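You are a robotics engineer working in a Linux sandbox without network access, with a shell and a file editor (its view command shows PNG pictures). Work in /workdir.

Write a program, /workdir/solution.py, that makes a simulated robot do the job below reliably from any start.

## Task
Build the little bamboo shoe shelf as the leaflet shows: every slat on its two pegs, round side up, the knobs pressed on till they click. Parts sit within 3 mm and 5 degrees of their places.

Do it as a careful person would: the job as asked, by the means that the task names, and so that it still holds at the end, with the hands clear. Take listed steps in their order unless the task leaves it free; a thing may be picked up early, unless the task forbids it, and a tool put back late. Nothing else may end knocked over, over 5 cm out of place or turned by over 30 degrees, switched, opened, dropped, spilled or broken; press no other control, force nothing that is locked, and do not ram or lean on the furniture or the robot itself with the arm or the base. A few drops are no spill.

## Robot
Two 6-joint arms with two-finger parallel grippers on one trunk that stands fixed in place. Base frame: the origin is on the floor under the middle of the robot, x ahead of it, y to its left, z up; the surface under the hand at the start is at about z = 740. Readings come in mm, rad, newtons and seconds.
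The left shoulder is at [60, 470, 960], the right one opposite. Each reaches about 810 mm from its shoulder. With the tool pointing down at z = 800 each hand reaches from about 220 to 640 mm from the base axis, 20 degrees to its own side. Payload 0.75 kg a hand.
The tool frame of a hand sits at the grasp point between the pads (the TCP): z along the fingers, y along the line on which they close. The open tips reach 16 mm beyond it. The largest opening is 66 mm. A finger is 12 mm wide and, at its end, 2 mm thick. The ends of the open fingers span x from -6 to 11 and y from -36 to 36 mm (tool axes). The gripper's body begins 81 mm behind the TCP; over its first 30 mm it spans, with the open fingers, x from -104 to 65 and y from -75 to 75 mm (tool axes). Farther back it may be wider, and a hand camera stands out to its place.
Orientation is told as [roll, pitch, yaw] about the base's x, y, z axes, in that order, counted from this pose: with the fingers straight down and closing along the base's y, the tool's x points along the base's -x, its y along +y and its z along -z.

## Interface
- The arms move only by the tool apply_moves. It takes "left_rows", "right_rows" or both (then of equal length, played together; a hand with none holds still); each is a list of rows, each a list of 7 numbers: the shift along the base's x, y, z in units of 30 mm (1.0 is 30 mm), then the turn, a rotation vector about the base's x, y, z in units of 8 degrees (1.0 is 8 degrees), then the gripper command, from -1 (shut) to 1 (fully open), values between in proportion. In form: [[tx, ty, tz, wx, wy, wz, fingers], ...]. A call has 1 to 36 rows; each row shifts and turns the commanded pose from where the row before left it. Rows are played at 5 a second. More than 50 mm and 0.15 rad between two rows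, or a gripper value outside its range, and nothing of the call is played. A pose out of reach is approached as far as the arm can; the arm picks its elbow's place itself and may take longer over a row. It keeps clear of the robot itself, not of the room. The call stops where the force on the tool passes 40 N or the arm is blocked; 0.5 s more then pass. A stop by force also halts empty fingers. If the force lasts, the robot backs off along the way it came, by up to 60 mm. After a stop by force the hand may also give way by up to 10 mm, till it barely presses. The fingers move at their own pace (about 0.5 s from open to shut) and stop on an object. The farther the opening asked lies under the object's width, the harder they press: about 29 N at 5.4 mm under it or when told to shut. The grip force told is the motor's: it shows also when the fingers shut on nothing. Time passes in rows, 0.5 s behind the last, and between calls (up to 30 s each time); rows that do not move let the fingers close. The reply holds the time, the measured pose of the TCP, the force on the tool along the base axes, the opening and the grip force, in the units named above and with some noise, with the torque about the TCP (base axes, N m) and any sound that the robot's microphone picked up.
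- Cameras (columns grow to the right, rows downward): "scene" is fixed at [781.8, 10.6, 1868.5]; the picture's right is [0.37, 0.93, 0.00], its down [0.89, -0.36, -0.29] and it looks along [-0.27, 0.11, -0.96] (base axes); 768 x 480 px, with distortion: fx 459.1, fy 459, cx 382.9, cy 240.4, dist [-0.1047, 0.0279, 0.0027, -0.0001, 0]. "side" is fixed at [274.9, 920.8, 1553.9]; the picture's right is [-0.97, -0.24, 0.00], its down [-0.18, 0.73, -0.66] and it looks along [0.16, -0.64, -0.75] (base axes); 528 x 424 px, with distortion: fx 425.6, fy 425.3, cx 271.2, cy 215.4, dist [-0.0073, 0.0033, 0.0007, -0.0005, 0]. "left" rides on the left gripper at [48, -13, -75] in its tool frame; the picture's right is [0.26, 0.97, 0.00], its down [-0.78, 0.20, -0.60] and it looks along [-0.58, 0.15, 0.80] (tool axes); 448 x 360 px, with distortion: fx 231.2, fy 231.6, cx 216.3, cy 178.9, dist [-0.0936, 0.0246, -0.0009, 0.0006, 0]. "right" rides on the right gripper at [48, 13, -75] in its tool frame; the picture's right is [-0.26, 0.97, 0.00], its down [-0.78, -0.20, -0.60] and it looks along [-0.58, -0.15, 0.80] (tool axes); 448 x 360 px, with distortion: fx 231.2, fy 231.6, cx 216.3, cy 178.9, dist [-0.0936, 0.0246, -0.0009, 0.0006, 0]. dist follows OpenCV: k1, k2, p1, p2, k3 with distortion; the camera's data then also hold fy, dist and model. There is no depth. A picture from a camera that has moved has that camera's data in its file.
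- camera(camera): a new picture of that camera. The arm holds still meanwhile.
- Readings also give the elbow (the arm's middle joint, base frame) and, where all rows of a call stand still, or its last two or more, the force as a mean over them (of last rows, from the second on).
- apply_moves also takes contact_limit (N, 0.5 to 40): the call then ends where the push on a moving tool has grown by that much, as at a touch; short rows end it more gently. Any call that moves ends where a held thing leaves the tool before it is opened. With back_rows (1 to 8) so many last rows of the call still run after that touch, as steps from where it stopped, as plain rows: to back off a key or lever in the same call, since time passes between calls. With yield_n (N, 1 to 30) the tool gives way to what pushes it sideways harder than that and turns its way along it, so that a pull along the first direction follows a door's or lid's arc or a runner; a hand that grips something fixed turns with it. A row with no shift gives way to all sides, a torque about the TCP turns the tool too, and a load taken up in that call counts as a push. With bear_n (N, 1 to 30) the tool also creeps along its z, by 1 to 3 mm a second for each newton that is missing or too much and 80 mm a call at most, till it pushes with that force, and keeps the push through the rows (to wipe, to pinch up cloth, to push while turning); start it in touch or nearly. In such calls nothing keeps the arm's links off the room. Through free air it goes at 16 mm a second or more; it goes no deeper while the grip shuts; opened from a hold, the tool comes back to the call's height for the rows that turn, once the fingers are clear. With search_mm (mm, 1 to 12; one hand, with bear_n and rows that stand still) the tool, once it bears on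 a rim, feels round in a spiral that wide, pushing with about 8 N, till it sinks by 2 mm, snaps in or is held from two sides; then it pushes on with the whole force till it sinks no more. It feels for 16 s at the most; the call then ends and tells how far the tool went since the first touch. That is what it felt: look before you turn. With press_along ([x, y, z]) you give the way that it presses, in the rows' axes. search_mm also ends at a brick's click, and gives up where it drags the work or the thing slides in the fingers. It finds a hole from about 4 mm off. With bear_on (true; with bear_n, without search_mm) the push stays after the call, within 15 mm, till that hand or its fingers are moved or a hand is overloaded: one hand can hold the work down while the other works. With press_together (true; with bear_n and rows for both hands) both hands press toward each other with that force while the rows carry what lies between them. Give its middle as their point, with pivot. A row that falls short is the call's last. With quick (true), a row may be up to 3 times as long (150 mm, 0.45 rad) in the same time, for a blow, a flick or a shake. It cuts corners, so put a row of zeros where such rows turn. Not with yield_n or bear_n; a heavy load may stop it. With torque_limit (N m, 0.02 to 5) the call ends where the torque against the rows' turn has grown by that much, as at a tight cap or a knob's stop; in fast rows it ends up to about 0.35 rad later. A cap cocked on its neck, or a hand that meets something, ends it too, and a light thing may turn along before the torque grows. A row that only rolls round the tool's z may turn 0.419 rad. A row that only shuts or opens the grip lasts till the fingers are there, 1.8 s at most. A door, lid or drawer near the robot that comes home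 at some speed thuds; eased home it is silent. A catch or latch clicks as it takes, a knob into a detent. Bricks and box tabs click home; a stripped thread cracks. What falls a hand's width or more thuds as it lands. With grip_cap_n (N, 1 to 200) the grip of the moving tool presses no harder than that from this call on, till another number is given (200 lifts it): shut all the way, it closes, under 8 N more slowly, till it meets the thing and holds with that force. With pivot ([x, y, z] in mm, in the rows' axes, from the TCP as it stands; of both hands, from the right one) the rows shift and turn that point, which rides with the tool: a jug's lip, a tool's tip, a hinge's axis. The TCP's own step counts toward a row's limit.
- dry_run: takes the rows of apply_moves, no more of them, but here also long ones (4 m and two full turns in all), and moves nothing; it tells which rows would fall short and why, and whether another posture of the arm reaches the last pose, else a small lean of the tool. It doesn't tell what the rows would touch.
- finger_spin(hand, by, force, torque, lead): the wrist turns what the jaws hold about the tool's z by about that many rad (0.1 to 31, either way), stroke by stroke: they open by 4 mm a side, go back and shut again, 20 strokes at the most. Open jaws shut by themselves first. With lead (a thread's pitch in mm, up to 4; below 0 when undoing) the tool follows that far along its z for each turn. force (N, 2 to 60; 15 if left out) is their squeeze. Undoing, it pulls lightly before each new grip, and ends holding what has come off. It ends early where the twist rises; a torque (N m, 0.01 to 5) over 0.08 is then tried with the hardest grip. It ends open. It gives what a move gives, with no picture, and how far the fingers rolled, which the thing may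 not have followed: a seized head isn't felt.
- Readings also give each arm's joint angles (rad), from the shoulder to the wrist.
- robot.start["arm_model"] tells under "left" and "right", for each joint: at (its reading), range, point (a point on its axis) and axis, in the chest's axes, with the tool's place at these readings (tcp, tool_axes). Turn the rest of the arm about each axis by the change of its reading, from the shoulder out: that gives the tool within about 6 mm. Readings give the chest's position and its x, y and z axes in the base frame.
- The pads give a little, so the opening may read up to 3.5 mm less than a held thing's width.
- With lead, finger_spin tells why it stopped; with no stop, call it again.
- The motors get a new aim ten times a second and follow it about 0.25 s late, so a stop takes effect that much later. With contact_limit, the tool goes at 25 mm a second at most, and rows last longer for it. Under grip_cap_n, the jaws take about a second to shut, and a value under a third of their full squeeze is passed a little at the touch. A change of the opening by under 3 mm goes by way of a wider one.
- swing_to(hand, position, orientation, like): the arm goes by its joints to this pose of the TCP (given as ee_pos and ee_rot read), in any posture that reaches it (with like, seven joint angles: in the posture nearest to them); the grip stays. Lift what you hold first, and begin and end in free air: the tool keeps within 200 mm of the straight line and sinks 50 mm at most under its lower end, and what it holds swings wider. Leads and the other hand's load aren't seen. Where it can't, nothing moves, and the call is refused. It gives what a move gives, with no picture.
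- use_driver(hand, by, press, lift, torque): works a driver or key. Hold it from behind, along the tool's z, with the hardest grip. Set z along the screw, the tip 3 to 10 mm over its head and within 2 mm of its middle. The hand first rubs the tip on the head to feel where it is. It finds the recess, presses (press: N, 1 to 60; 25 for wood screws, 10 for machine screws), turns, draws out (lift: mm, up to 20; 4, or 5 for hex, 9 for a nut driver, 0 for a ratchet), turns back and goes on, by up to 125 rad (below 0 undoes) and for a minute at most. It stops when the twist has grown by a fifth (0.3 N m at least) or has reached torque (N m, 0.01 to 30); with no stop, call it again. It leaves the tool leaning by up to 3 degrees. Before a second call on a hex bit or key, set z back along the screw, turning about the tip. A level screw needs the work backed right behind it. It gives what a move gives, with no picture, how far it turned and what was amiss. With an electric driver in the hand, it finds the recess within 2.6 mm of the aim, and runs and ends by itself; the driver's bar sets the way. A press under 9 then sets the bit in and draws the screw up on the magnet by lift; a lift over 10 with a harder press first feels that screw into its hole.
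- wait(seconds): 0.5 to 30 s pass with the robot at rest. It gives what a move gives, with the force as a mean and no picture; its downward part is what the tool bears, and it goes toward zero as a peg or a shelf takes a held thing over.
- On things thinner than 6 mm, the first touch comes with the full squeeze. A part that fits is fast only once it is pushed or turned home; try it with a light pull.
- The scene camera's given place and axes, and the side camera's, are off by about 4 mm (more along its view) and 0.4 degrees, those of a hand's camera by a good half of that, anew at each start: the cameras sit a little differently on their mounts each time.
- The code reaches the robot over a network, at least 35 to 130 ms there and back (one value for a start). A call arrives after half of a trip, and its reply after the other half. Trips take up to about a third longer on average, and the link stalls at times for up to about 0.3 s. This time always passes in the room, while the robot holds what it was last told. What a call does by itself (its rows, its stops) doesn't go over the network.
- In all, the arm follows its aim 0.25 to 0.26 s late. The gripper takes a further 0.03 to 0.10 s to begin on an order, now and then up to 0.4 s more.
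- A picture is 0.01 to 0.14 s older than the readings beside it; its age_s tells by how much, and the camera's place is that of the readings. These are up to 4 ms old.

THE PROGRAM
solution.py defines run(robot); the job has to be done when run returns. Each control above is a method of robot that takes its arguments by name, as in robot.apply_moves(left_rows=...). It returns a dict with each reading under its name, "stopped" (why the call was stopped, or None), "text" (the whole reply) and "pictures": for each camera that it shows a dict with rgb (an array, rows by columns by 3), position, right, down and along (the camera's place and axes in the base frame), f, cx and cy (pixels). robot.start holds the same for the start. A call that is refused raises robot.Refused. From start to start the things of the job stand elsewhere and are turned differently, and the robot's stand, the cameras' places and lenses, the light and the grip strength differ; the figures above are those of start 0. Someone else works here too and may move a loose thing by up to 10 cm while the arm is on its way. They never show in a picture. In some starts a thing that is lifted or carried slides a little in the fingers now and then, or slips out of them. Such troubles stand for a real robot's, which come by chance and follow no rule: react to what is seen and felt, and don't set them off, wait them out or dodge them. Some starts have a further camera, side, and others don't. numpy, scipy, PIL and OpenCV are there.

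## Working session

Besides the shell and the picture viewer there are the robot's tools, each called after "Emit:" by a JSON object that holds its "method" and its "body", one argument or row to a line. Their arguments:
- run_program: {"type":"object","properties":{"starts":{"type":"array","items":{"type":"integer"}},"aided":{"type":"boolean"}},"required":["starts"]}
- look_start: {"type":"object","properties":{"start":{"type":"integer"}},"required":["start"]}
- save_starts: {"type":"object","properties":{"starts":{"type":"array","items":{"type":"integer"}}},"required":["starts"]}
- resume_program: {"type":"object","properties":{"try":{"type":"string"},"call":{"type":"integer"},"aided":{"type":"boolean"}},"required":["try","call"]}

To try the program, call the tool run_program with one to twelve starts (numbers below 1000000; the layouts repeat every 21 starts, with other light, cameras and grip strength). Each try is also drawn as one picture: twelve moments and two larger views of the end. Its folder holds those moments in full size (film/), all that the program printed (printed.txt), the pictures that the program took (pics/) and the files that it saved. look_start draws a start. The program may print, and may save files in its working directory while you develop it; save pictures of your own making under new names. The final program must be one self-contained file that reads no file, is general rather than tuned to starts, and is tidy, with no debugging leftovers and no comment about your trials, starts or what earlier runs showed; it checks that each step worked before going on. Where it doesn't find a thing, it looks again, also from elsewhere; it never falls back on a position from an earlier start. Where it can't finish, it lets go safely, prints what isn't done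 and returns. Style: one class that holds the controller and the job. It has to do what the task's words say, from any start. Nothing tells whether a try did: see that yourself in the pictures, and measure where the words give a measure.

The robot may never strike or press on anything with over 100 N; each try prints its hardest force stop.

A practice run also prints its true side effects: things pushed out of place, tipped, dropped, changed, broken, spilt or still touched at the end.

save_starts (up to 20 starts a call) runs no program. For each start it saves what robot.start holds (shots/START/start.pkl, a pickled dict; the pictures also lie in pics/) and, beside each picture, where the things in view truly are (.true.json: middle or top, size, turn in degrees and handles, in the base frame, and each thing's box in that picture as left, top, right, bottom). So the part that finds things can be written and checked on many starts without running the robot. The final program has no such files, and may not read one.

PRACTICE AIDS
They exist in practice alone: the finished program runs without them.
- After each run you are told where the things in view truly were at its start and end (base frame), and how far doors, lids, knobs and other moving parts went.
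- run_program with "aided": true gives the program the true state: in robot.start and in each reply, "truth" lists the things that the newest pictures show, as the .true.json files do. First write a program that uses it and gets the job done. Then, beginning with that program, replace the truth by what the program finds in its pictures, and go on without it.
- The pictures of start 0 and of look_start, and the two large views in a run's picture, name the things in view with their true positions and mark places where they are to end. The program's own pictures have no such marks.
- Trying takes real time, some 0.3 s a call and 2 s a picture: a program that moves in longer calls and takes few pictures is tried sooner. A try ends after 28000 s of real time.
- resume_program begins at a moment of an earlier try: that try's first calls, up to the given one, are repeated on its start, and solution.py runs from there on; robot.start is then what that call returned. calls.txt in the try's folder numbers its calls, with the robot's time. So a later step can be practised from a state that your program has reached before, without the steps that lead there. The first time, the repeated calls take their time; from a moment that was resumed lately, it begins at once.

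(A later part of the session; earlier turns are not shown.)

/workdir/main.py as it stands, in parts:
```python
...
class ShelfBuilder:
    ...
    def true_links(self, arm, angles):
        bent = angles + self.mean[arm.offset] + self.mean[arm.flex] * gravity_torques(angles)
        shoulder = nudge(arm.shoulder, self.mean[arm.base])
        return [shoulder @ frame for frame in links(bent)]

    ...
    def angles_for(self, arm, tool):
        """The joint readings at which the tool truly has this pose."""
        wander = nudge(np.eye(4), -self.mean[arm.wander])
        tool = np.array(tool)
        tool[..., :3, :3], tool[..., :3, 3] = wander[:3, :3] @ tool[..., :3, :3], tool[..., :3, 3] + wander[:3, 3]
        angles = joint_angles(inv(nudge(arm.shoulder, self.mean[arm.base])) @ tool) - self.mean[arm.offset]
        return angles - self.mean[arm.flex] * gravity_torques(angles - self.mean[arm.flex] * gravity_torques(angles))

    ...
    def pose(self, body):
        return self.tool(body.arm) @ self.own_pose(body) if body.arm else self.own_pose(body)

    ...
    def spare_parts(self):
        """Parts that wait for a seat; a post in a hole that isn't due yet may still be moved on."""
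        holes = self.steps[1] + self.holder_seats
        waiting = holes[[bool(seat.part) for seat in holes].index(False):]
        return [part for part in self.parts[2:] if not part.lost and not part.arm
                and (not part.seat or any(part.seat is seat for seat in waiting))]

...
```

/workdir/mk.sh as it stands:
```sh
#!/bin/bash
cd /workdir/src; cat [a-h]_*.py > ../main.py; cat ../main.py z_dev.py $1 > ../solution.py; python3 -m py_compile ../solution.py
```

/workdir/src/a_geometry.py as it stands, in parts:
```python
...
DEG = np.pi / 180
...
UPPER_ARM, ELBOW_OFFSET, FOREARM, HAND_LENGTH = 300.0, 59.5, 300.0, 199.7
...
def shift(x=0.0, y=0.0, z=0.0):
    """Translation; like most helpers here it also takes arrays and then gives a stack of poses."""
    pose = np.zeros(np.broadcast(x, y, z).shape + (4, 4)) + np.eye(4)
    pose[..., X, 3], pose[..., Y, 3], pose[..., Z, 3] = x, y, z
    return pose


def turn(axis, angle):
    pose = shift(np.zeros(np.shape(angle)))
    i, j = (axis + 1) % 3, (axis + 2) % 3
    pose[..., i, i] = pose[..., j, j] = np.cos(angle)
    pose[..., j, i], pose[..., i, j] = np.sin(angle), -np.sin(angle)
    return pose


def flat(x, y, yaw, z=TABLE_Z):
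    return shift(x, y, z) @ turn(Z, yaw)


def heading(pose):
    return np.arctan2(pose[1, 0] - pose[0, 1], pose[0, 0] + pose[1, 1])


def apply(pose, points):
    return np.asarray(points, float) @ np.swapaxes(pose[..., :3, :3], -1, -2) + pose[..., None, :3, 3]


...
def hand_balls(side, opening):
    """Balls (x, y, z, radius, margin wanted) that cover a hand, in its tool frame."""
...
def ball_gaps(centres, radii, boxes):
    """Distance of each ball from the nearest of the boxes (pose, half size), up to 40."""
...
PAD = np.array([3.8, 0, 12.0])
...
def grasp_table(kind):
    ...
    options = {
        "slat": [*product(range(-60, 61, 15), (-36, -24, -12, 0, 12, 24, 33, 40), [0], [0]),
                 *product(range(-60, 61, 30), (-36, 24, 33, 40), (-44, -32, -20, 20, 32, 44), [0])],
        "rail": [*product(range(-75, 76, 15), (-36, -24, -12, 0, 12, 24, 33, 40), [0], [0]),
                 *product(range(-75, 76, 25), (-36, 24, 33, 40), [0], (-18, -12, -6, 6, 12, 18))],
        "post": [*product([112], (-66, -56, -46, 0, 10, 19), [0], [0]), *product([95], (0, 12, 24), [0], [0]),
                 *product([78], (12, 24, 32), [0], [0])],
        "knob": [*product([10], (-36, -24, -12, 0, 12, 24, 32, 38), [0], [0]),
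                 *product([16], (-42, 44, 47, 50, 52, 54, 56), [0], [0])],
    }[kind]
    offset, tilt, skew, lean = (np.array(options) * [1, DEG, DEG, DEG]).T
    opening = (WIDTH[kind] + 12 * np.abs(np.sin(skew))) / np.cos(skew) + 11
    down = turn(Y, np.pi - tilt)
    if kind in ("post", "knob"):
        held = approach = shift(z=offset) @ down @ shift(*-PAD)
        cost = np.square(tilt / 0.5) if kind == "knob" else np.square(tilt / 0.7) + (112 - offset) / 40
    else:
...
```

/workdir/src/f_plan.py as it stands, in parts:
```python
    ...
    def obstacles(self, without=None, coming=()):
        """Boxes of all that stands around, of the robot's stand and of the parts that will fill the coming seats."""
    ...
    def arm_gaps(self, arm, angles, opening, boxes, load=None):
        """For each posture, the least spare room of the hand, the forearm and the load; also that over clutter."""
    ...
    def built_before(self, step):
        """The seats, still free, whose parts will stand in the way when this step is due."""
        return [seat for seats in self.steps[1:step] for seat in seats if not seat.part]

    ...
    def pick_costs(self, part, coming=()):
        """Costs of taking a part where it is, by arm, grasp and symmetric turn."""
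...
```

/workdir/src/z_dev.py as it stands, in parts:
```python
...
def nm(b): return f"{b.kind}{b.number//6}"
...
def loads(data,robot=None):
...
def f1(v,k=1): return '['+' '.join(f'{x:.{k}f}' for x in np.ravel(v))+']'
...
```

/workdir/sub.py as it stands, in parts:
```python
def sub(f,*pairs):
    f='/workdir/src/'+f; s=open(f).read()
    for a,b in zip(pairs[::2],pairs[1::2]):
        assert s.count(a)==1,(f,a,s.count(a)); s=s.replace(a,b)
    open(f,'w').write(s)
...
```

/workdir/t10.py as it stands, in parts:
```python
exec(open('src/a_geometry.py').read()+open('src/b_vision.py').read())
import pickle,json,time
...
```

```bash
cd /workdir && cat src/z_dev.py; for f in x1 x2 x3 x4 x5; do echo "--- $f"; cat src/$f.py; done; echo ----; cat sim.py; echo ---; cat t30.py; echo ---; cat t75.py; cat dv.py; cat sub.py
```

```text
# ======== development only
import pickle, time, traceback, os, sys, functools
np.set_printoptions(suppress=True, linewidth=200, precision=2)
class Dev:
    limit=6000; n=0; calls=0; f=None; t0=time.time(); log=[]
def L(*a):
    if Dev.f is None: Dev.f=open('dev.txt','w')
    print(*a,file=Dev.f,flush=True)
def nm(b): return f"{b.kind}{b.number//6}"
def overlay(view,sc=2):
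    im=cv2.resize(np.ascontiguousarray(view.picture['rgb'][:,:,::-1]),None,fx=sc,fy=sc,interpolation=cv2.INTER_CUBIC)
    if hasattr(view,'edges'):
        for u,g in zip(view.edges.pixel,view.good):
            cv2.circle(im,tuple(int(round(((x+.5)*sc-.5)*8)) for x in u),6,(0,255,0) if g else (0,0,255),-1,cv2.LINE_AA,3)
    return im[::-1,::-1] if view.camera.arm else im
import io
class Pk(pickle.Pickler):
    def persistent_id(s,o): return s.ids.get(id(o))
def dumps(b):
    f=io.BytesIO(); p=Pk(f); p.ids={id(v):k for k,v in b.models.items()}; p.dump({k:v for k,v in vars(b).items() if k not in('robot','models','grasps')}); return f.getvalue()
def loads(data,robot=None):
    b=ShelfBuilder.__new__(ShelfBuilder); Dev.models=getattr(Dev,'models',None) or models(); b.models=Dev.models; b.grasps={k:grasp_table(k) for k in WIDTH}; b.robot=robot
    u=pickle.Unpickler(io.BytesIO(data)); u.persistent_load=lambda k:b.models[k]; vars(b).update(u.load())
    vars(b).setdefault('phantoms',[])
    for p in b.parts: vars(p).setdefault('sighted',False)
    for a in b.arms: vars(a).setdefault('aim',None)
    for c in b.cameras.values():
        old=c.swell; n=old.stop-old.start
        if n<len(COLOURS):
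            c.swell=b.new_unknowns([.12]*len(COLOURS)); i=np.arange(len(b.mean)); i[c.swell.start:c.swell.start+n]=np.arange(old.start,old.stop); b.mean=b.mean[i]; b.cov=b.cov[np.ix_(i,i)]
    return b
def wrap(name):
    def deco(f):
        old=getattr(ShelfBuilder,name)
        setattr(ShelfBuilder,name,lambda self,*a,**k:f(old,self,*a,**k))
    return deco
@wrap('look')
def _(old,self,name,watched=()):
    before=dumps(self); t=time.process_time(); v=old(self,name,watched); Dev.n+=1
    bodies=self.visible_bodies(v); S=v.support
    if not getattr(Dev,'off',0):
        os.makedirs('st',exist_ok=True); pic=dict(v.picture); pic['rgb']=cv2.imencode('.png',pic['rgb'])[1]
        pickle.dump((before,pic,name,[(w.number,s) for w,s in watched]),open(f'st/{Dev.n:03d}.pkl','wb'))
    L(f'  look#{Dev.n} c{Dev.calls} {name} agree {self.agreement([b for b in bodies if not b.arm],S):.2f} n{len(S)}',' '.join(f'{nm(b)}:{S[b.number].share:.2f}/{S[b.number].score:.2f}/{S[b.number].points}' for b in bodies if b.number in S and (S[b.number].share<.55 or any(b is w for w,_ in watched))),f'{time.process_time()-t:.1f}s')
    return v
class Late(Exception): pass
class Spy:
    def __init__(s,r): s.r=r; s.start=r.start; s.Refused=r.Refused
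    def __getattr__(s,k):
        def f(**kw):
            if time.time()-Dev.t0>Dev.limit: raise Late
            rep=getattr(s.r,k)(**kw); Dev.calls+=1
            Dev.log.append((k,kw,{a:b for a,b in rep.items() if a not in('pictures',)}))
            extra={a:b for a,b in rep.items() if not a.startswith(('left_','right_','chest')) and 'joints allow' not in a and a not in('text','time_s','pictures','truth') and b}
            if extra and k!='dry_run': L('  !!',Dev.calls,extra)
            if k=='camera' and kw['camera']=='scene' and not os.path.exists('scene.pkl'): pickle.dump((s.start,rep),open('scene.pkl','wb'))
            return rep
        return f
def dev_run(robot,body):
    b=ShelfBuilder(Spy(robot))
    try: body(b)
    except Exception: L(traceback.format_exc()); print(traceback.format_exc().splitlines()[-1])
    finish(b)
def finish(b):
    pickle.dump(dumps(b),open('end.pkl','wb')); print('seated',[sum(bool(s.part) for s in st) for st in b.steps],'calls',Dev.calls)
    pickle.dump(Dev.log,open('calls.pkl','wb')); L('real',round(time.time()-Dev.t0),'cpu',round(time.process_time()),'seated',[sum(bool(s.part) for s in st) for st in b.steps])
def f1(v,k=1): return '['+' '.join(f'{x:.{k}f}' for x in np.ravel(v))+']'
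def g6(v): return f1(v[:3])+f1(np.array(v[3:])/DEG)
def lastF(arm):
    r=[x[2] for x in Dev.log if x[0]=='apply_moves'][-1]; return f1(r.get(arm.name+'_mean force',r[arm.name+'_ft_force']),0)
@wrap('straight_to')
def _(old,self,arm,tool,*a):
    e0=gap(tool,self.tool(arm)); r=old(self,arm,tool,*a); L(f'    to c{Dev.calls} {g6(e0)} left {g6(gap(tool,self.tool(arm)))} F{lastF(arm)}'); return r
@wrap('travel')
def _(old,self,arm,goal):
    c=Dev.calls; r=old(self,arm,goal); L(f'   travel {arm.name} c{c}-{Dev.calls} q{f1(goal,2)} left {g6(gap(self.true_links(arm,goal)[-1],self.true_links(arm,arm.angles)[-1]))}'); return r
@wrap('set_opening')
def _(old,self,arm,o):
    r=old(self,arm,o); L(f'   opening {o:.0f} c{Dev.calls} -> {arm.opening} {r[arm.name+"_finger_force"]}'); return r
@wrap('pick')
def _(old,self,m):
    pickle.dump(dumps(self),open(f'b{Dev.calls:04d}.pkl','wb')) if not getattr(Dev,'off',0) else 0
    t=self.grasps[m.part.kind]; G=t.held[m.grasp]; L(f'PICK c{Dev.calls} {nm(m.part)} at {f1(self.pose(m.part)[:3,3],0)} {m.arm.name} cost {m.cost:.1f} tcp {f1(G[:3,3],0)} tilt {np.arccos(-G[2,2])*np.sign(-G[2,0])/DEG:.0f} skew {t.skew[m.grasp]/DEG:.0f} lean {t.lean[m.grasp]/DEG:.0f} t{time.time()-Dev.t0:.0f}'); return old(self,m)
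@wrap('put')
def _(old,self,arm,p):
    s=p.place.seat; L(f'PUT c{Dev.calls} {nm(arm.load)} {s.name[0]+f1(s.name[1:],0) if s else "table"+f1([*p.place.pose[:2,3],heading(p.place.pose)/DEG],0)} cost {p.cost:.1f}'); return old(self,arm,p)
@wrap('check_load')
def _(old,self,arm,*s):
    part=arm.load; a=self.own_pose(part)@shift(); c=inv(a)@shift(*PAD)
    try: return old(self,arm,*s)
    finally:
        if part.arm: L(f'   load moved {g6(gap(self.own_pose(part)@c,shift(*PAD)))} open {arm.opening}')
@wrap('report')
def _(old,self,arm,plan): L(f'   SEAT off {f1(self.load_errors(arm,plan))} F{lastF(arm)}')
@wrap('ease_to')
def _(old,self,arm,tool,*a):
    c=Dev.calls; Dev.tr=[]; e0=gap(tool,self.tool(arm)); old(self,arm,tool,*a); L(f'    ease c{c}-{Dev.calls} {f1(e0[:3])}>'+''.join(f1(gap(tool,t)[:3]) for t in Dev.tr)+f1(gap(tool,self.tool(arm))[3:]/DEG))
@wrap('follow')
def _(old,self,arm,*a):
    r=old(self,arm,*a); getattr(Dev,'tr',[]).append(self.tool(arm)); return r
@wrap('sight')
def _(old,self,arm,part):
    a=self.pose(part)
    try: return old(self,arm,part)
    finally: L(f'   sight moved {g6(gap(self.pose(part),a))}'+(f' seat {g6(gap(self.pose(part),self.pose(part.seat.base)@part.seat.place))}' if part.seat else ''))
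@wrap('note')
def _(old,self,t): L('TROUBLE',Dev.calls,t)
@wrap('survey')
def _(old,self):
    a={p.number:(p.lost,None if p.lost else self.pose(p)) for p in self.parts}; old(self)
    L('SURVEY',Dev.calls,[(nm(p),'lost' if p.lost else f1([*self.pose(p)[:3,3],heading(self.pose(p))/DEG],0)) for p in self.parts if p.lost or (Dev.calls>9 and (a[p.number][0] or norm(gap(a[p.number][1],self.pose(p))[:3])>3))])
def resume(robot,path,body):
    Dev.calls=int(path[-8:-4]); Dev.n=500
    b=loads(pickle.load(open('/workdir/runs/'+path,'rb')),Spy(robot))
    try: body(b)
    except Exception: L(traceback.format_exc()); print(traceback.format_exc().splitlines()[-1])
    finish(b)
--- x1
def body(b):
    b.survey()
    L('lost',[nm(p) for p in b.parts if p.lost],len(b.leaflets),b.table_front)
    for arm in b.arms:
        b.calibrate(arm); L(b.mean[arm.offset]*1000,b.mean[arm.flex]*1000,b.mean[arm.base],b.mean[b.cameras[arm.name].slot])
        if arm.side>0:
            for g in (0.45,0.38,0.3,0.24,0.18,0.12):
                q=np.array([-.5,0.9,STRAIGHT_ELBOW+g,0,1.3,0]); st=gap(arm.shoulder@links(q)[-1],arm.command)
                L(g,b.robot.dry_run(left_rows=[[*(st[:3]/30).tolist(),*(st[3:]/8/DEG).tolist(),1]])['text'][:200])
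        b.park(arm)
    L([(nm(p),b.pose(p)[:2,3].round(1).tolist(),round(heading(b.pose(p))/DEG,1)) for p in b.parts if not p.lost])
    pickle.dump(({k:v for k,v in vars(b).items() if k!='robot'}),open('state.pkl','wb'))
def run(robot): dev_run(robot,body)
--- x2
def body(b): b.build(); b.finish()
def run(robot): dev_run(robot,body)
--- x3
def body(b):
    arm=b.arms[0]; out=[]; rng=np.random.default_rng(1)
    def go(tag,path,rest=1):
        r=b.play(arm,arm.shoulder@links(np.array(path))[-1],rest); out.append((tag,np.array(path[-1]),arm.angles.copy(),r['time_s'],r['left_ft_force'],r['left_torque']))
    for pi,q0 in enumerate((np.array([-0.75,0.62,1.05,0,1.45,-0.8]),np.array([-0.6,0.1,2.0,0.1,1.1,-0.3]))):
        b.follow(arm,[q0]); c0=joint_angles(inv(arm.shoulder)@arm.command)
        s=np.where(joint_angles(shift(z=-5)@links(c0)[-1])-c0>-1e-5,1,-1); L(s)
        A=np.array([12,60,22,18,18,22])/1000*s
        for name,prof,nd in (('lin6',np.linspace(1,0,7),2),('lin12',np.linspace(1,0,13),4),('ease8',np.linspace(1,0,9)**2,6),('ease16',np.linspace(1,0,17)**2,12)):
            for k in range(12):
                T=nudge(links(c0)[-1],rng.normal(size=6)*[.5,.5,.5,.002,.002,.002]); c=joint_angles(T)
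                go(f'{pi}{name}',[c-A]+list(c-np.outer(prof,A)),1)
                go(f'D{pi}{name}',joint_angles(shift(z=np.linspace(0,-6,nd+1)[1:])@T),1)
    pickle.dump(out,open('id.pkl','wb'))
def run(robot): dev_run(robot,body)
--- x4
def body(b):
    for seats in b.steps[:5]: b.complete(seats)
    for arm in b.arms: b.park(arm)
def run(robot): resume(robot,'013_start3/b0184.pkl',body)
--- x5
import re
def run(robot):
    b=ShelfBuilder(robot); arm=b.arms[1]; out=[]
    for z in (755,800,850,900,950):
        for yaw in (0,45,-45,90,135,180):
            for tilt in (0,30,-30):
                T=flat(370,-100,yaw*DEG,z)@turn(Y,np.pi-tilt*DEG); s=gap(T,arm.command)
                rows=[[*s[:3]/30,*s[3:]/(8*DEG),0]]+[[-6/30,0,0,0,0,0,0]]*35
                try: r=robot.dry_run(right_rows=np.array(rows).tolist())
                except robot.Refused as e: print(e); continue
                out.append((T,r['text']))
    pickle.dump(out,open('probe.pkl','wb')); print(out[0][1][:700]); print(out[1][1][:700])
----
_s=open('/workdir/t30.py').read(); exec(_s[:_s.index("for n in map(int")])
for n in sys.argv[1:]:
    b=loads(pickle.load(open('runs/'+n,'rb'))); n='x'; b.__class__=Sim; b.n=0; b.robot=Fake(None); t=time.time()
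    try: b.assemble()
    except KeyError: pass
    print('   moves',b.n,'time',round(time.time()-t),flush=True)
---
exec(open('main.py').read()); _src=open('/workdir/src/z_dev.py').read()
exec(_src[:_src.index("@wrap('look')")]+_src[_src.index("def f1("):_src.index("def lastF")])
import json,glob,resource
class Fake:
    class Refused(Exception): pass
    def __init__(s,st,rep=None): s.start=st; s.rep=rep or st
    def camera(s,camera): return s.rep
class Sim(ShelfBuilder):
    def follow(s,arm,w,pace=0): arm.angles=w[-1]; arm.parked=False
    def pick(s,m):
        arm,part,t=m.arm,m.part,s.grasps[m.part.kind]; s.park(s.arms[arm.side>0]); arm.asked=t.opening[m.grasp]
        T=s.pose(part)@m.spin@t.approach[m.grasp]; G=t.held[m.grasp]
        s.msg=f'{part.kind[0]}{f1(s.pose(part)[:2,3],0)}{arm.name[0].upper()} c{m.cost:.0f} t{np.arccos(-G[2,2])*np.sign(-G[2,0])/DEG:.0f}'+(f' sk{t.skew[m.grasp]/DEG:.0f}' if t.skew[m.grasp] else '')+(f' ln{t.lean[m.grasp]/DEG:.0f}' if t.lean[m.grasp] else '')
        s.travel(arm,s.angles_for(arm,T@shift(z=-BACK_OFF))); arm.angles=s.angles_for(arm,T); s.msg+=f' e{arm.angles[2]:.1f}'; arm.picked_at=T
        s.unseat(part); part.moves+=1; part.arm=arm; arm.load=part; s.set_pose(part,inv(m.spin@G),doubt()); arm.opening=WIDTH[part.kind]; arm.asked=0
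        arm.angles=s.angles_for(arm,shift(z=s.lift_height(part.kind))@T)
    def put(s,arm,plan):
        part,seat=arm.load,plan.place.seat
        s.travel(arm,s.angles_for(arm,s.target(arm,plan,s.lift_height(part.kind)+5))); T=s.target(arm,plan,0); q=s.angles_for(arm,T)
        part.arm=arm.load=None; arm.asked=WIDTH[part.kind]+11
        if seat: s.put_in_seat(part,seat)
        else: s.set_pose(part,plan.place.pose,ON_TABLE)
        arm.angles=s.angles_for(arm,T@shift(z=-BACK_OFF)); s.n+=1; s.cost=s.msg+f'>{seat.name[0][0]+f1(seat.name[1:3],0) if seat else "T"+f1([*plan.place.pose[:2,3],heading(plan.place.pose)/DEG],0)} e{q[2]:.1f}'
        if V or not seat or float(s.msg.split(' c')[1].split()[0])>7 or q[2]<0.8: print('  ',s.n,s.cost,flush=True)
    def survey(s):
        if s.clutter is None: super().survey()
    def note(s,t): print('   TROUBLE',t,getattr(s,'msg','')); dump(s,f'{n}t'); raise KeyError
    def next_move(s,step):
        if s.n>=int(os.environ.get('CAP',34)): print('   CAP'); dump(s,f'{n}t'); raise KeyError
        if step is s.steps[1] and not any(x.part for x in step) and not hasattr(s,"dumped"): s.dumped=1; dump(s,n)
        if not [p for p in s.spare_parts() if p.kind==step[0].kind]:
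            p=[p for p in s.parts if p.kind==step[0].kind and p.lost][0]; g=s.goals(p)[0]; s.put_in_seat(p,g.seat); raise Skip
        return super().next_move(step)
class Skip(Exception): pass
def dump(b,n): pickle.dump(dumps(b),open(f"v/sim{n}.pkl","wb"))
V=os.environ.get('V')
for n in map(int,sys.argv[1:]):
    if n<=10: st,rep=pickle.load(open(f'runs/007_start{n}/scene.pkl','rb'))
    else:
        st=pickle.load(open(f'shots/{n}/start.pkl','rb')); pic=pickle.load(open(f'runs/015_start{n}/st/001.pkl','rb'))[1]; pic['rgb']=cv2.imdecode(pic['rgb'],1); rep={'pictures':{'scene':pic}}
    b=Sim(Fake(st,rep)); t=time.time(); b.n=0
    b.survey()
    for T in json.load(open(f'shots/{n}/pics/000_scene.true.json'))['things']:
        k={'bamboo slat':'slat','top rail':'rail','shelf frame':'frame'}.get(T['name']); c=np.array(T['centre'][:2])
        if k and not any(p.kind==k and not p.lost and norm(b.pose(p)[:2,3]-c)<20 for p in b.parts):
            p=[p for p in b.parts if p.kind==k and p.lost]
            if p: b.set_pose(p[0],flat(*c,(T['yaw']+90)*DEG),ON_TABLE)
    print(n,'frame',f1(b.pose(b.frame)[:2,3],0),'lost',[p.kind for p in b.parts if p.lost],flush=True)
    if b.holder.lost: continue
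    side = np.sign(b.pose(b.holder)[Y, 3] - b.pose(b.frame)[Y, 3]); b.steps[1].sort(key=lambda seat: (side * seat.place[Y, 3], -seat.place[X, 3]))
    while 1:
        try: b.assemble(); break
        except Skip: pass
        except KeyError: break
    print('   moves',b.n,'time',round(time.time()-t),'MB',resource.getrusage(0).ru_maxrss//1024,flush=True)
---
exec(open('/workdir/dv.py').read())
b=loads(pickle.load(open('v/simx.pkl','rb'))); arm=b.arms[0]
k=[p for p in b.parts if p.kind=='knob' and b.pose(p)[0,3]>690][0]; t=b.grasps['knob']
print(b.pick_costs(k)[0].min(1))
P=b.pose(k)[:3,3]; d=P-arm.shoulder[:3,3]; az=np.arctan2(d[1],d[0])
for tilt in (47,50,52,54):
    for yaw in (-4,0,4,8):
        T=flat(*P[:2],az+yaw*DEG)@shift(0,0,16)@turn(Y,np.pi-tilt*DEG)@shift(*-PAD); q=b.angles_for(arm,T); q2=b.angles_for(arm,T@shift(z=-55)); q3=b.angles_for(arm,shift(z=38)@T)
        print(tilt,yaw,f1(q,2),'back',f1(q2[[3,4]],2),[f1(b.arm_gaps(arm,x[None],34,b.obstacles(k))[0]) for x in (q,q2,q3)])
B=hand_balls(1,34); C=apply(b.true_links(arm,q)[-1],B[:,:3]); g=np.minimum(ball_gaps(C,B[:,3],b.obstacles(k)),C[:,2]-740-B[:,3])-B[:,4]
for i in np.argsort(g)[:5]: print(B[i],C[i],g[i])
print(k.home)
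exec(open('/workdir/main.py').read()); _src=open('/workdir/src/z_dev.py').read()
exec(_src[:_src.index("@wrap('look')")]+_src[_src.index("def f1("):_src.index("def lastF")])
class Fake:
    def __init__(s,pic,name): s.p={name:pic}
    def camera(s,camera): return {'pictures':s.p}
def st(run,n):
    before,pic,name,w=pickle.load(open(f'/workdir/runs/{run}/st/{n:03d}.pkl','rb'))
    if pic['rgb'].ndim<3: pic['rgb']=cv2.imdecode(pic['rgb'],1)
    b=loads(before,Fake(pic,name))
    by={p.number:p for p in b.parts}; return b,name,[(by[k],s) for k,s in w]
def sub(f,*pairs):
    f='/workdir/src/'+f; s=open(f).read()
    for a,b in zip(pairs[::2],pairs[1::2]):
        assert s.count(a)==1,(f,a,s.count(a)); s=s.replace(a,b)
    open(f,'w').write(s)
def cut(f,a,b,new):
    f='/workdir/src/'+f; s=open(f).read(); assert s.count(a)==1,(f,a,s.count(a)); i=s.index(a); j=s.index(b,i+1) if b else len(s)
    open(f,'w').write(s[:i]+new+s[j:])
```

```bash
cd /workdir && export OMP_NUM_THREADS=1; cat > t76.py <<'EOF'
exec(open('/workdir/dv.py').read())
b=loads(pickle.load(open('v/simx.pkl','rb'))); arm=b.arms[0]
for p in b.parts:
    if not p.lost: print(nm(p), f1(b.pose(p)[:3,3],0), round(heading(b.pose(p))/DEG), bool(p.seat), p.moves)
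k=[p for p in b.parts if p.kind=='knob' and b.pose(p)[0,3]>690][0]
print([ (f1(P[:3,3],0),h) for P,h in b.leaflets])
for o in b.spare_parts():
    if o is k or o.seat: continue
    o.lost=True; print(nm(o), b.pick_costs(k).min((1,2))); o.lost=False
for o in b.spare_parts():
    if o is not k and not o.seat: o.lost=True
print('all gone',b.pick_costs(k).min((1,2)), b.pick_costs(k,b.built_before(3)).min((1,2)))
EOF
python3 t76.py; V=1 python3 sim.py 018_start33/b0155.pkl; ls runs/018_start33 | head -50
```

```text
frame23 [475 142 741] 0 False 0
holder24 [619 435 740] 15 False 0
post25 [640 355 747] 15 True 0
post26 [626 409 747] 15 True 0
post27 [611 464 747] 15 True 0
post28 [596 518 747] 15 True 0
rail29 [316 150 740] 1 False 0
rail30 [612 139 740] -1 False 0
slat31 [475 142 776] -1 True 1
slat32 [476 191 777] 0 True 1
slat33 [477 241 776] 0 True 1
slat34 [380 403 740] -3 False 0
slat35 [383 -292 740] 9 False 0
slat36 [475 91 777] 0 True 1
slat37 [365 -121 740] -3 False 0
slat38 [425 -228 740] -5 False 0
slat39 [365 342 740] 4 False 0
slat40 [474 41 776] -1 True 1
knob41 [681 -167 740] 0 False 0
knob42 [698 125 740] 0 False 0
knob43 [669 -87 740] 0 False 0
knob44 [579 -113 740] -1 False 0
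[('[822 66 871]', array([ 16.  , 214.56, 160.  ])), ('[765 -595 871]', array([ 16., 193., 160.]))]
rail29 [inf inf]
rail30 [inf inf]
slat34 [inf inf]
slat35 [inf inf]
slat37 [inf inf]
slat38 [inf inf]
slat39 [inf inf]
knob41 [inf inf]
knob43 [inf inf]
knob44 [inf inf]
all gone [inf inf] [inf inf]
   1 s[383 -292]R c9 t0 e2.2>T[402 -65 0] e1.4
   2 k[579 -113]R c7 t24 e1.1>T[362 85 0] e1.1
   3 r[612 139]L c13 t24 ln12 e0.9>T[472 475 35] e2.0
   4 p[640 355]L c1 t-46 e1.6>f[68 -145] e1.1
   5 p[626 409]L c0 t19 e1.2>f[-68 -145] e1.1
   6 p[611 464]L c0 t10 e1.1>f[68 145] e1.3
   7 p[596 518]L c0 t10 e1.2>f[-68 145] e1.9
   8 r[316 150]L c1 t-24 e2.1>f[68 0] e1.0
   9 r[472 475]L c0 t0 e1.8>f[-68 0] e1.4
   10 k[362 85]L c1 t-24 e1.6>f[68 145] e1.5
   11 k[681 -167]R c2 t-36 e1.0>f[-68 -145] e1.6
   12 k[669 -87]R c4 t-42 e0.9>f[68 -145] e1.2
   TROUBLE no knob can be brought to its place k[669 -87]R c4 t-42 e0.9
   moves 12 time 60
b0024.pkl
b0048.pkl
b0075.pkl
b0099.pkl
b0125.pkl
b0155.pkl
b0172.pkl
b0191.pkl
b0213.pkl
b0247.pkl
b0272.pkl
b0297.pkl
b0324.pkl
b0351.pkl
b0384.pkl
b0408.pkl
b0432.pkl
calls.pkl
calls.txt
dev.txt
end.pkl
film
film.png
pics
printed.txt
scene.pkl
solution.py
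st
```

```bash
cd /workdir && export OMP_NUM_THREADS=1; cat >> t76.py <<'EOF'
P=b.pose(k)[:3,3]; d=P-arm.shoulder[:3,3]; az=np.arctan2(d[1],d[0])
print('wrist dist check',d, az/DEG)
for h in (16,19):
  for tilt in (44,47,50,52,54,56):
    for yaw in (-8,0,8):
        T=flat(*P[:2],az+yaw*DEG)@shift(0,0,h)@turn(Y,np.pi-tilt*DEG)@shift(*-PAD); q=b.angles_for(arm,T); q2=b.angles_for(arm,T@shift(z=-55)); q3=b.angles_for(arm,shift(z=38)@T)
        B=hand_balls(1,34); C=apply(b.true_links(arm,q)[-1],B[:,:3]); g1=ball_gaps(C,B[:,3],b.obstacles(k))-B[:,4]; g2=C[:,2]-740-B[:,3]-B[:,4]
        print(h,tilt,yaw,f1(q,2),'back',f1(q2[[1,3,4]],2),'up',f1(q3[[1,2,3,4]],2),[f1(b.arm_gaps(arm,x[None],34,b.obstacles(k))[0]) for x in (q,q2,q3)],round(g1.min()),B[g1.argmin()][:3],round(g2.min()),B[g2.argmin()][:3], round(norm(T[:3,3]-HAND_LENGTH*T[:3,2]-arm.shoulder[:3,3])))
arm=b.arms[1]; print('right',norm((P-arm.shoulder[:3,3])[:2]), norm((P-b.arms[0].shoulder[:3,3])[:2]), b.mean[b.arms[0].offset], b.mean[b.arms[1].offset])
EOF
python3 t76.py | tail -40
```

```text
knob44 [inf inf]
all gone [inf inf] [inf inf]
wrist dist check [ 637.94 -344.9  -219.83] -28.39789849211629
16 44 -8 [-0.46 1.27 0.58 -0.25 0.58 0.33] back [0.98 -0.35 0.43] up [1.19 0.61 -0.23 0.63] ['[12.6]', '[22.3]', '[32.0]'] 15 [ 0.  18.  15.5] 9 [ 8.  18.  15.5] 585
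16 44 0 [-0.50 1.25 0.61 -0.02 0.55 0.01] back [0.97 -0.02 0.40] up [1.17 0.64 -0.02 0.60] ['[12.6]', '[20.1]', '[32.0]'] 17 [ 0.  18.  15.5] 9 [ 8.  18.  15.5] 583
16 44 8 [-0.53 1.27 0.58 0.21 0.58 -0.31] back [0.98 0.31 0.44] up [1.19 0.61 0.20 0.63] ['[12.6]', '[20.1]', '[32.0]'] 14 [ 53. -13. -82.] 9 [ 8.  18.  15.5] 585
16 47 -8 [-0.46 1.23 0.69 -0.32 0.47 0.41] back [0.96 -0.49 0.34] up [1.15 0.72 -0.30 0.51] ['[12.5]', '[14.4]', '[32.0]'] 15 [ 0.  18.  15.5] 9 [ 8.  18.  15.5] 578
16 47 0 [-0.50 1.22 0.71 -0.02 0.43 0.01] back [0.95 -0.01 0.29] up [1.14 0.74 -0.02 0.48] ['[12.5]', '[12.3]', '[31.4]'] 17 [ 0.  18.  15.5] 9 [ 8.  18.  15.5] 576
16 47 8 [-0.53 1.23 0.68 0.29 0.47 -0.39] back [0.96 0.45 0.34] up [1.15 0.72 0.26 0.52] ['[12.0]', '[12.5]', '[27.6]'] 12 [ 53. -13. -82.] 9 [ 8.  18.  15.5] 578
16 50 -8 [-0.46 1.20 0.77 -0.44 0.37 0.53] back [0.95 -0.74 0.25] up [1.12 0.80 -0.39 0.41] ['[12.5]', '[6.4]', '[31.4]'] 15 [ 0.  18.  15.5] 9 [ 8.  18.  15.5] 571
16 50 0 [-0.50 1.19 0.79 -0.01 0.32 0.01] back [0.94 -0.01 0.18] up [1.11 0.82 -0.02 0.37] ['[12.5]', '[4.4]', '[27.2]'] 16 [ 53. -13. -82.] 9 [ 8.  18.  15.5] 569
16 50 8 [-0.54 1.20 0.77 0.41 0.37 -0.51] back [0.95 0.70 0.26] up [1.12 0.80 0.36 0.41] ['[10.8]', '[4.3]', '[23.0]'] 11 [ 53. -13. -82.] 9 [ 8.  18.  15.5] 571
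16 52 -8 [-0.46 1.19 0.81 -0.55 0.31 0.64] back [0.95 -1.01 0.21] up [1.11 0.85 -0.48 0.35] ['[10.1]', '[1.0]', '[28.9]'] 16 [ 0.  18.  15.5] 9 [ 8.  18.  15.5] 567
16 52 0 [-0.50 1.18 0.84 -0.01 0.25 0.00] back [0.94 0.00 0.11] up [1.10 0.87 -0.01 0.30] ['[10.1]', '[-0.9]', '[24.6]'] 16 [ 53. -13. -82.] 9 [ 8.  18.  15.5] 565
16 52 8 [-0.54 1.19 0.81 0.52 0.31 -0.62] back [0.95 0.97 0.22] up [1.11 0.85 0.45 0.35] ['[10.1]', '[-1.1]', '[20.1]'] 10 [ 53. -13. -82.] 9 [ 8.  18.  15.5] 567
16 54 -8 [-0.46 1.18 0.85 -0.72 0.26 0.81] back [0.94 -1.38 0.19] up [1.10 0.89 -0.60 0.30] ['[6.4]', '[-4.3]', '[26.6]'] 15 [ 12. -60. -91.] 6 [ 53. -13. -82.] 564
16 54 0 [-0.50 1.17 0.87 -0.01 0.19 0.00] back [0.94 0.10 0.05] up [1.09 0.91 -0.01 0.24] ['[6.4]', '[-6.1]', '[22.3]'] 16 [ 53. -13. -82.] 6 [ 53. -13. -82.] 561
16 54 8 [-0.54 1.18 0.85 0.69 0.26 -0.79] back [0.94 1.33 0.20] up [1.10 0.89 0.57 0.30] ['[6.4]', '[-6.5]', '[17.4]'] 10 [ 53. -13. -82.] 6 [ 53. -13. -82.] 564
16 56 -8 [-0.46 1.18 0.89 -0.96 0.22 1.05] back [0.94 -1.78 0.20] up [1.09 0.93 -0.79 0.25] ['[2.8]', '[-9.4]', '[24.6]'] 12 [ 12. -60. -91.] 3 [ 53. -13. -82.] 560
16 56 0 [-0.50 1.17 0.91 0.00 0.12 -0.01] back [0.94 3.08 0.08] up [1.08 0.95 -0.01 0.17] ['[2.8]', '[-11.4]', '[20.2]'] 14 [ 12. -60. -91.] 3 [ 53. -13. -82.] 558
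16 56 8 [-0.54 1.18 0.89 0.92 0.22 -1.02] back [0.94 1.73 0.20] up [1.09 0.93 0.75 0.25] ['[2.8]', '[-11.9]', '[15.0]'] 9 [ 35. -13. -98.] 3 [ 53. -13. -82.] 560
19 44 -8 [-0.46 1.26 0.58 -0.25 0.58 0.33] back [0.98 -0.35 0.44] up [1.18 0.61 -0.23 0.63] ['[15.6]', '[25.1]', '[32.0]'] 17 [ 0.  18.  15.5] 12 [ 8.  18.  15.5] 584
19 44 0 [-0.50 1.25 0.61 -0.02 0.55 0.01] back [0.97 -0.02 0.40] up [1.17 0.64 -0.02 0.60] ['[15.6]', '[23.1]', '[32.0]'] 18 [ 0.  18.  15.5] 12 [ 8.  18.  15.5] 583
19 44 8 [-0.53 1.26 0.58 0.21 0.59 -0.31] back [0.98 0.31 0.44] up [1.18 0.61 0.19 0.64] ['[14.3]', '[23.0]', '[32.0]'] 14 [ 53. -13. -82.] 12 [ 8.  18.  15.5] 584
19 47 -8 [-0.46 1.22 0.69 -0.32 0.47 0.41] back [0.96 -0.48 0.34] up [1.14 0.72 -0.29 0.52] ['[15.5]', '[17.2]', '[32.0]'] 17 [ 0.  18.  15.5] 12 [ 8.  18.  15.5] 577
19 47 0 [-0.50 1.21 0.71 -0.02 0.43 0.01] back [0.95 -0.02 0.29] up [1.13 0.74 -0.02 0.48] ['[15.5]', '[15.3]', '[32.0]'] 17 [ 53. -13. -82.] 12 [ 8.  18.  15.5] 575
19 47 8 [-0.53 1.22 0.69 0.29 0.47 -0.39] back [0.96 0.45 0.34] up [1.14 0.72 0.26 0.52] ['[12.1]', '[15.3]', '[29.8]'] 12 [ 53. -13. -82.] 12 [ 8.  18.  15.5] 577
19 50 -8 [-0.46 1.19 0.77 -0.44 0.37 0.52] back [0.95 -0.72 0.26] up [1.11 0.80 -0.39 0.42] ['[15.5]', '[9.1]', '[32.0]'] 17 [ 0.  18.  15.5] 12 [ 8.  18.  15.5] 571
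19 50 0 [-0.50 1.18 0.79 -0.01 0.32 0.01] back [0.94 -0.01 0.19] up [1.10 0.82 -0.02 0.37] ['[15.5]', '[7.4]', '[29.1]'] 16 [ 53. -13. -82.] 12 [ 8.  18.  15.5] 569
19 50 8 [-0.54 1.20 0.77 0.40 0.37 -0.50] back [0.95 0.69 0.26] up [1.11 0.80 0.35 0.42] ['[10.8]', '[7.2]', '[25.0]'] 11 [ 53. -13. -82.] 12 [ 8.  18.  15.5] 571
19 52 -8 [-0.46 1.18 0.82 -0.55 0.31 0.64] back [0.94 -0.99 0.22] up [1.10 0.85 -0.47 0.35] ['[13.1]', '[3.8]', '[30.5]'] 17 [ 0.  18.  15.5] 12 [ 8.  18.  15.5] 567
19 52 0 [-0.50 1.17 0.84 -0.01 0.26 0.00] back [0.93 -0.00 0.12] up [1.09 0.87 -0.01 0.31] ['[13.1]', '[2.1]', '[26.4]'] 16 [ 53. -13. -82.] 12 [ 8.  18.  15.5] 565
19 52 8 [-0.54 1.18 0.82 0.52 0.31 -0.62] back [0.94 0.95 0.22] up [1.10 0.85 0.44 0.36] ['[10.1]', '[1.7]', '[22.0]'] 10 [ 53. -13. -82.] 12 [ 8.  18.  15.5] 567
19 54 -8 [-0.46 1.17 0.86 -0.71 0.26 0.80] back [0.94 -1.35 0.19] up [1.09 0.89 -0.60 0.30] ['[9.4]', '[-1.5]', '[28.1]'] 17 [ 8.  18.  15.5] 9 [ 53. -13. -82.] 563
19 54 0 [-0.50 1.16 0.88 -0.01 0.19 0.00] back [0.93 0.07 0.05] up [1.08 0.91 -0.01 0.24] ['[9.4]', '[-3.1]', '[23.9]'] 15 [ 53. -13. -82.] 9 [ 53. -13. -82.] 561
19 54 8 [-0.54 1.18 0.86 0.68 0.26 -0.78] back [0.94 1.30 0.20] up [1.09 0.89 0.56 0.30] ['[9.4]', '[-3.7]', '[19.2]'] 10 [ 53. -13. -82.] 9 [ 53. -13. -82.] 563
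19 56 -8 [-0.46 1.17 0.89 -0.94 0.22 1.03] back [0.94 -1.76 0.20] up [1.08 0.93 -0.77 0.25] ['[5.8]', '[-6.8]', '[25.9]'] 14 [ 12. -60. -91.] 6 [ 53. -13. -82.] 560
19 56 0 [-0.50 1.16 0.91 0.00 0.13 -0.01] back [0.93 3.08 0.08] up [1.07 0.95 -0.01 0.18] ['[5.8]', '[-8.4]', '[21.6]'] 15 [ 53. -13. -82.] 6 [ 53. -13. -82.] 558
19 56 8 [-0.54 1.17 0.89 0.91 0.22 -1.01] back [0.94 1.70 0.20] up [1.08 0.93 0.74 0.25] ['[5.8]', '[-9.1]', '[16.7]'] 10 [ 53. -13. -82.] 6 [ 53. -13. -82.] 560
right 872.4142056830474 725.2038641751225 [-0.   -0.   -0.    0.02 -0.03 -0.02] [-0.01  0.01 -0.01  0.02  0.05  0.04]
```

View /workdir/runs/018_start33/film.png

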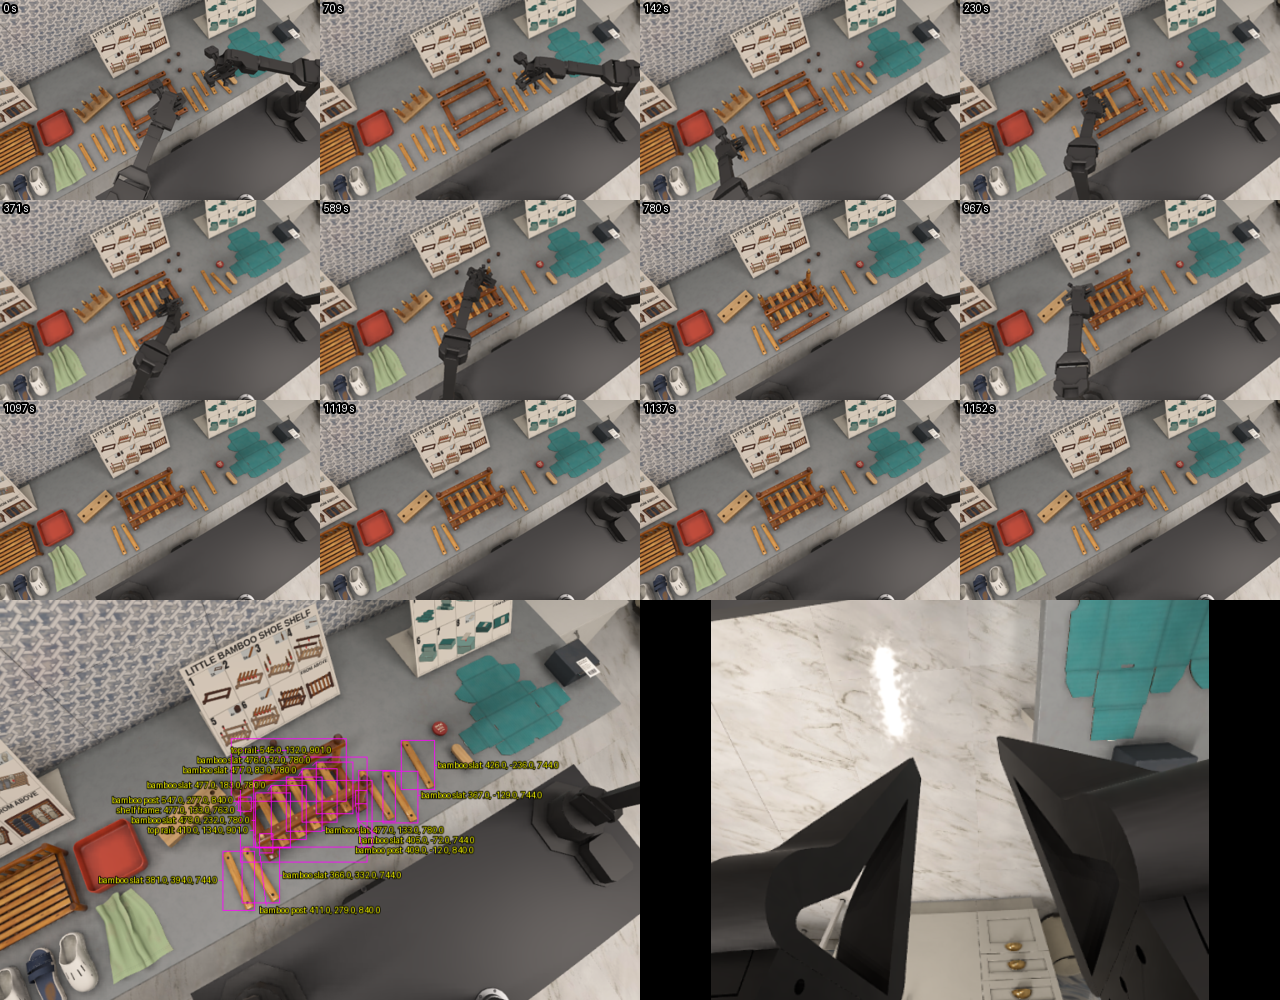

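```bash
cd /workdir && export OMP_NUM_THREADS=1; cat > e.py <<'EOF'
from sub import *
sub('a_geometry.py',"""                 *product([16], (-42, 44, 47, 50, 52, 54, 56), [0], [0])],""","""                 *product([16], (-42, 44, 47), [0], [0]), *product([19], (49, 51, 53, 55), [0], [0])],""")
EOF
python3 e.py; ./mk.sh x2.py; V=1 python3 sim.py 018_start33/b0155.pkl
```

```text
   1 s[383 -292]R c9 t0 e2.2>T[402 -65 0] e1.4
   2 r[612 139]L c13 t24 ln12 e0.9>T[472 475 35] e2.0
   3 k[698 125]L c13 t51 e0.8>T[492 355 0] e2.0
   4 k[579 -113]R c7 t24 e1.1>T[362 85 0] e1.1
   5 p[640 355]L c1 t-46 e1.6>f[68 -145] e1.1
   6 p[626 409]L c0 t19 e1.2>f[-68 -145] e1.1
   7 p[611 464]L c0 t10 e1.1>f[68 145] e1.3
   8 p[596 518]L c0 t10 e1.2>f[-68 145] e1.9
   9 r[316 150]L c1 t-24 e2.1>f[68 0] e1.0
   10 r[472 475]L c0 t0 e1.8>f[-68 0] e1.4
   11 k[492 355]L c0 t0 e1.6>f[-68 145] e1.7
   12 k[362 85]L c1 t-24 e1.6>f[68 145] e1.5
   13 k[681 -167]R c2 t-36 e1.0>f[-68 -145] e1.6
   14 k[669 -87]R c4 t-42 e0.9>f[68 -145] e1.2
   15 s[380 403]L c0 t0 e2.3>f[0 50] e1.3
   16 s[365 342]L c0 t0 e2.2>f[0 100] e1.5
   17 s[402 -65]L c4 t33 e0.8>f[0 -50] e1.5
   18 s[425 -228]R c4 t40 e2.3>f[0 -100] e0.9
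   19 s[365 -121]L c7 t33 sk-32 e0.9>f[0 0] e1.6
   moves 19 time 51
```

```bash
cd /workdir && ls runs | wc -l; grep -l "left the tool\|slipped\|thud" runs/*/dev.txt | while read f; do echo "== $f"; grep -n "left the tool\|slipped\|thud\|leaves" $f | cut -c1-260 | head -5; done
```

```text
61
== runs/012_start3/dev.txt
88:    raise Trouble(f"a {part.kind} has slipped")
89:<run_path>.Trouble: a slat has slipped
== runs/013_start8/dev.txt
64:  !! 55 {'stopped': 'stopped in row 9 (left hand): the held thing left the tool; the commanded pose is now the measured one', 'stopped in row 9 (left hand)': 'the held thing left the tool; the commanded pose is now the measured one'}
109:<run_path>.Trouble: the left arm stopped: stopped in row 9 (left hand): the held thing left the tool; the commanded pose is now the measured one
== runs/014_start3/dev.txt
126:  !! 306 {'stopped': 'stopped in row 27 (left hand): the held thing left the tool; the commanded pose is now the measured one', 'stopped in row 27 (left hand)': 'the held thing left the tool; the commanded pose is now the measured one'}
127:TROUBLE 306 the left arm stopped: stopped in row 27 (left hand): the held thing left the tool; the commanded pose is now the measured one
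155:TROUBLE 329 a post has slipped
191:    raise Trouble(f"a {part.kind} has slipped")
192:<run_path>.Trouble: a post has slipped
== runs/015_start12/dev.txt
73:  !! 60 {'stopped': 'stopped in row 14 (left hand): the held thing left the tool; the commanded pose is now the measured one', 'stopped in row 14 (left hand)': 'the held thing left the tool; the commanded pose is now the measured one'}
74:TROUBLE 60 the left arm stopped: stopped in row 14 (left hand): the held thing left the tool; the commanded pose is now the measured one
== runs/015_start13/dev.txt
621:TROUBLE 351 a rail has slipped out
== runs/015_start16/dev.txt
675:  !! 505 {'heard': 'thud', 'stops so far': '2, the hardest at 40 N'}
== runs/015_start17/dev.txt
561:  !! 424 {'heard': 'thud, thud'}
== runs/017_start26/dev.txt
182:  !! 148 {'stopped': 'stopped in row 10 (right hand): the held thing left the tool; the commanded pose is now the measured one', 'stopped in row 10 (right hand)': 'the held thing left the tool; the commanded pose is now the measured one'}
183:TROUBLE 148 the right arm stopped: stopped in row 10 (right hand): the held thing left the tool; the commanded pose is now the measured one
== runs/018_start34/dev.txt
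677:  !! 540 {'stopped': 'stopped in row 8 (left hand): the held thing left the tool; the commanded pose is now the measured one', 'stopped in row 8 (left hand)': 'the held thing left the tool; the commanded pose is now the measured one'}
678:TROUBLE 540 the left arm stopped: stopped in row 8 (left hand): the held thing left the tool; the commanded pose is now the measured one
```

```bash
cd /workdir && grep -h "TROUBLE" runs/01[5-8]*/dev.txt | sed 's/TROUBLE [0-9]* //' | cut -c1-90 | sort | uniq -c | sort -rn | head -30; ls -d runs/01[4-8]* | tr '\n' ' '
```

```text
     25 the held knob can't be made out
     24 the held post can't be made out
     19 a post won't go into its place
     17 a post hasn't gone home
     14 no knob can be brought to its place
     13 the held rail can't be made out
     10 no rail can be brought to its place
      8 the right arm stopped: right hand out of reach, approached as far as the arm can
      8 a slat hasn't gone home
      8 a rail isn't where it was
      8 a post isn't where it was
      7 no post can be brought to its place
      7 a rail hasn't gone home
      7 a knob isn't where it was
      4 a slat won't go into its place
      3 the right arm stopped: stopped in row 11 (right hand): the force on the tool passed its li
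      3 a slat isn't where it was
      3 a knob hasn't gone home
      2 the knob sits badly in the fingers
      2 the held slat can't be made out
      2 a knob won't go into its place
      1 the right arm stopped: stopped in row 9 (right hand): the force on the tool passed its lim
      1 the right arm stopped: stopped in row 4 (right hand): the force on the tool passed its lim
      1 the right arm stopped: stopped in row 2 (right hand): the force on the tool passed its lim
      1 the right arm stopped: stopped in row 13 (right hand): the force on the tool passed its li
      1 the right arm stopped: stopped in row 10 (right hand): the held thing left the tool; the c
      1 the right arm stopped: stopped in row 1 (right hand): the force on the tool passed its lim
      1 the left arm stopped: stopped in row 8 (left hand): the held thing left the tool; the comm
      1 the left arm stopped: stopped in row 7 (left hand): the force on the tool passed its limit
      1 the left arm stopped: stopped in row 14 (left hand): the held thing left the tool; the com
runs/014_start3 runs/015_start11 runs/015_start12 runs/015_start13 runs/015_start14 runs/015_start15 runs/015_start16 runs/015_start17 runs/015_start18 runs/015_start19 runs/015_start20 runs/015_start3 runs/015_start8 runs/016_start13 runs/017_start21 runs/017_start22 runs/017_start23 runs/017_start24 runs/017_start25 runs/017_start26 runs/017_start27 runs/017_start28 runs/017_start29 runs/017_start30 runs/017_start31 runs/017_start32 runs/018_start33 runs/018_start34 runs/018_start35 runs/018_start36 runs/018_start37 runs/018_start38 runs/018_start39 runs/018_start40 runs/018_start41 runs/018_start42 runs/018_start43 runs/018_start44 
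```

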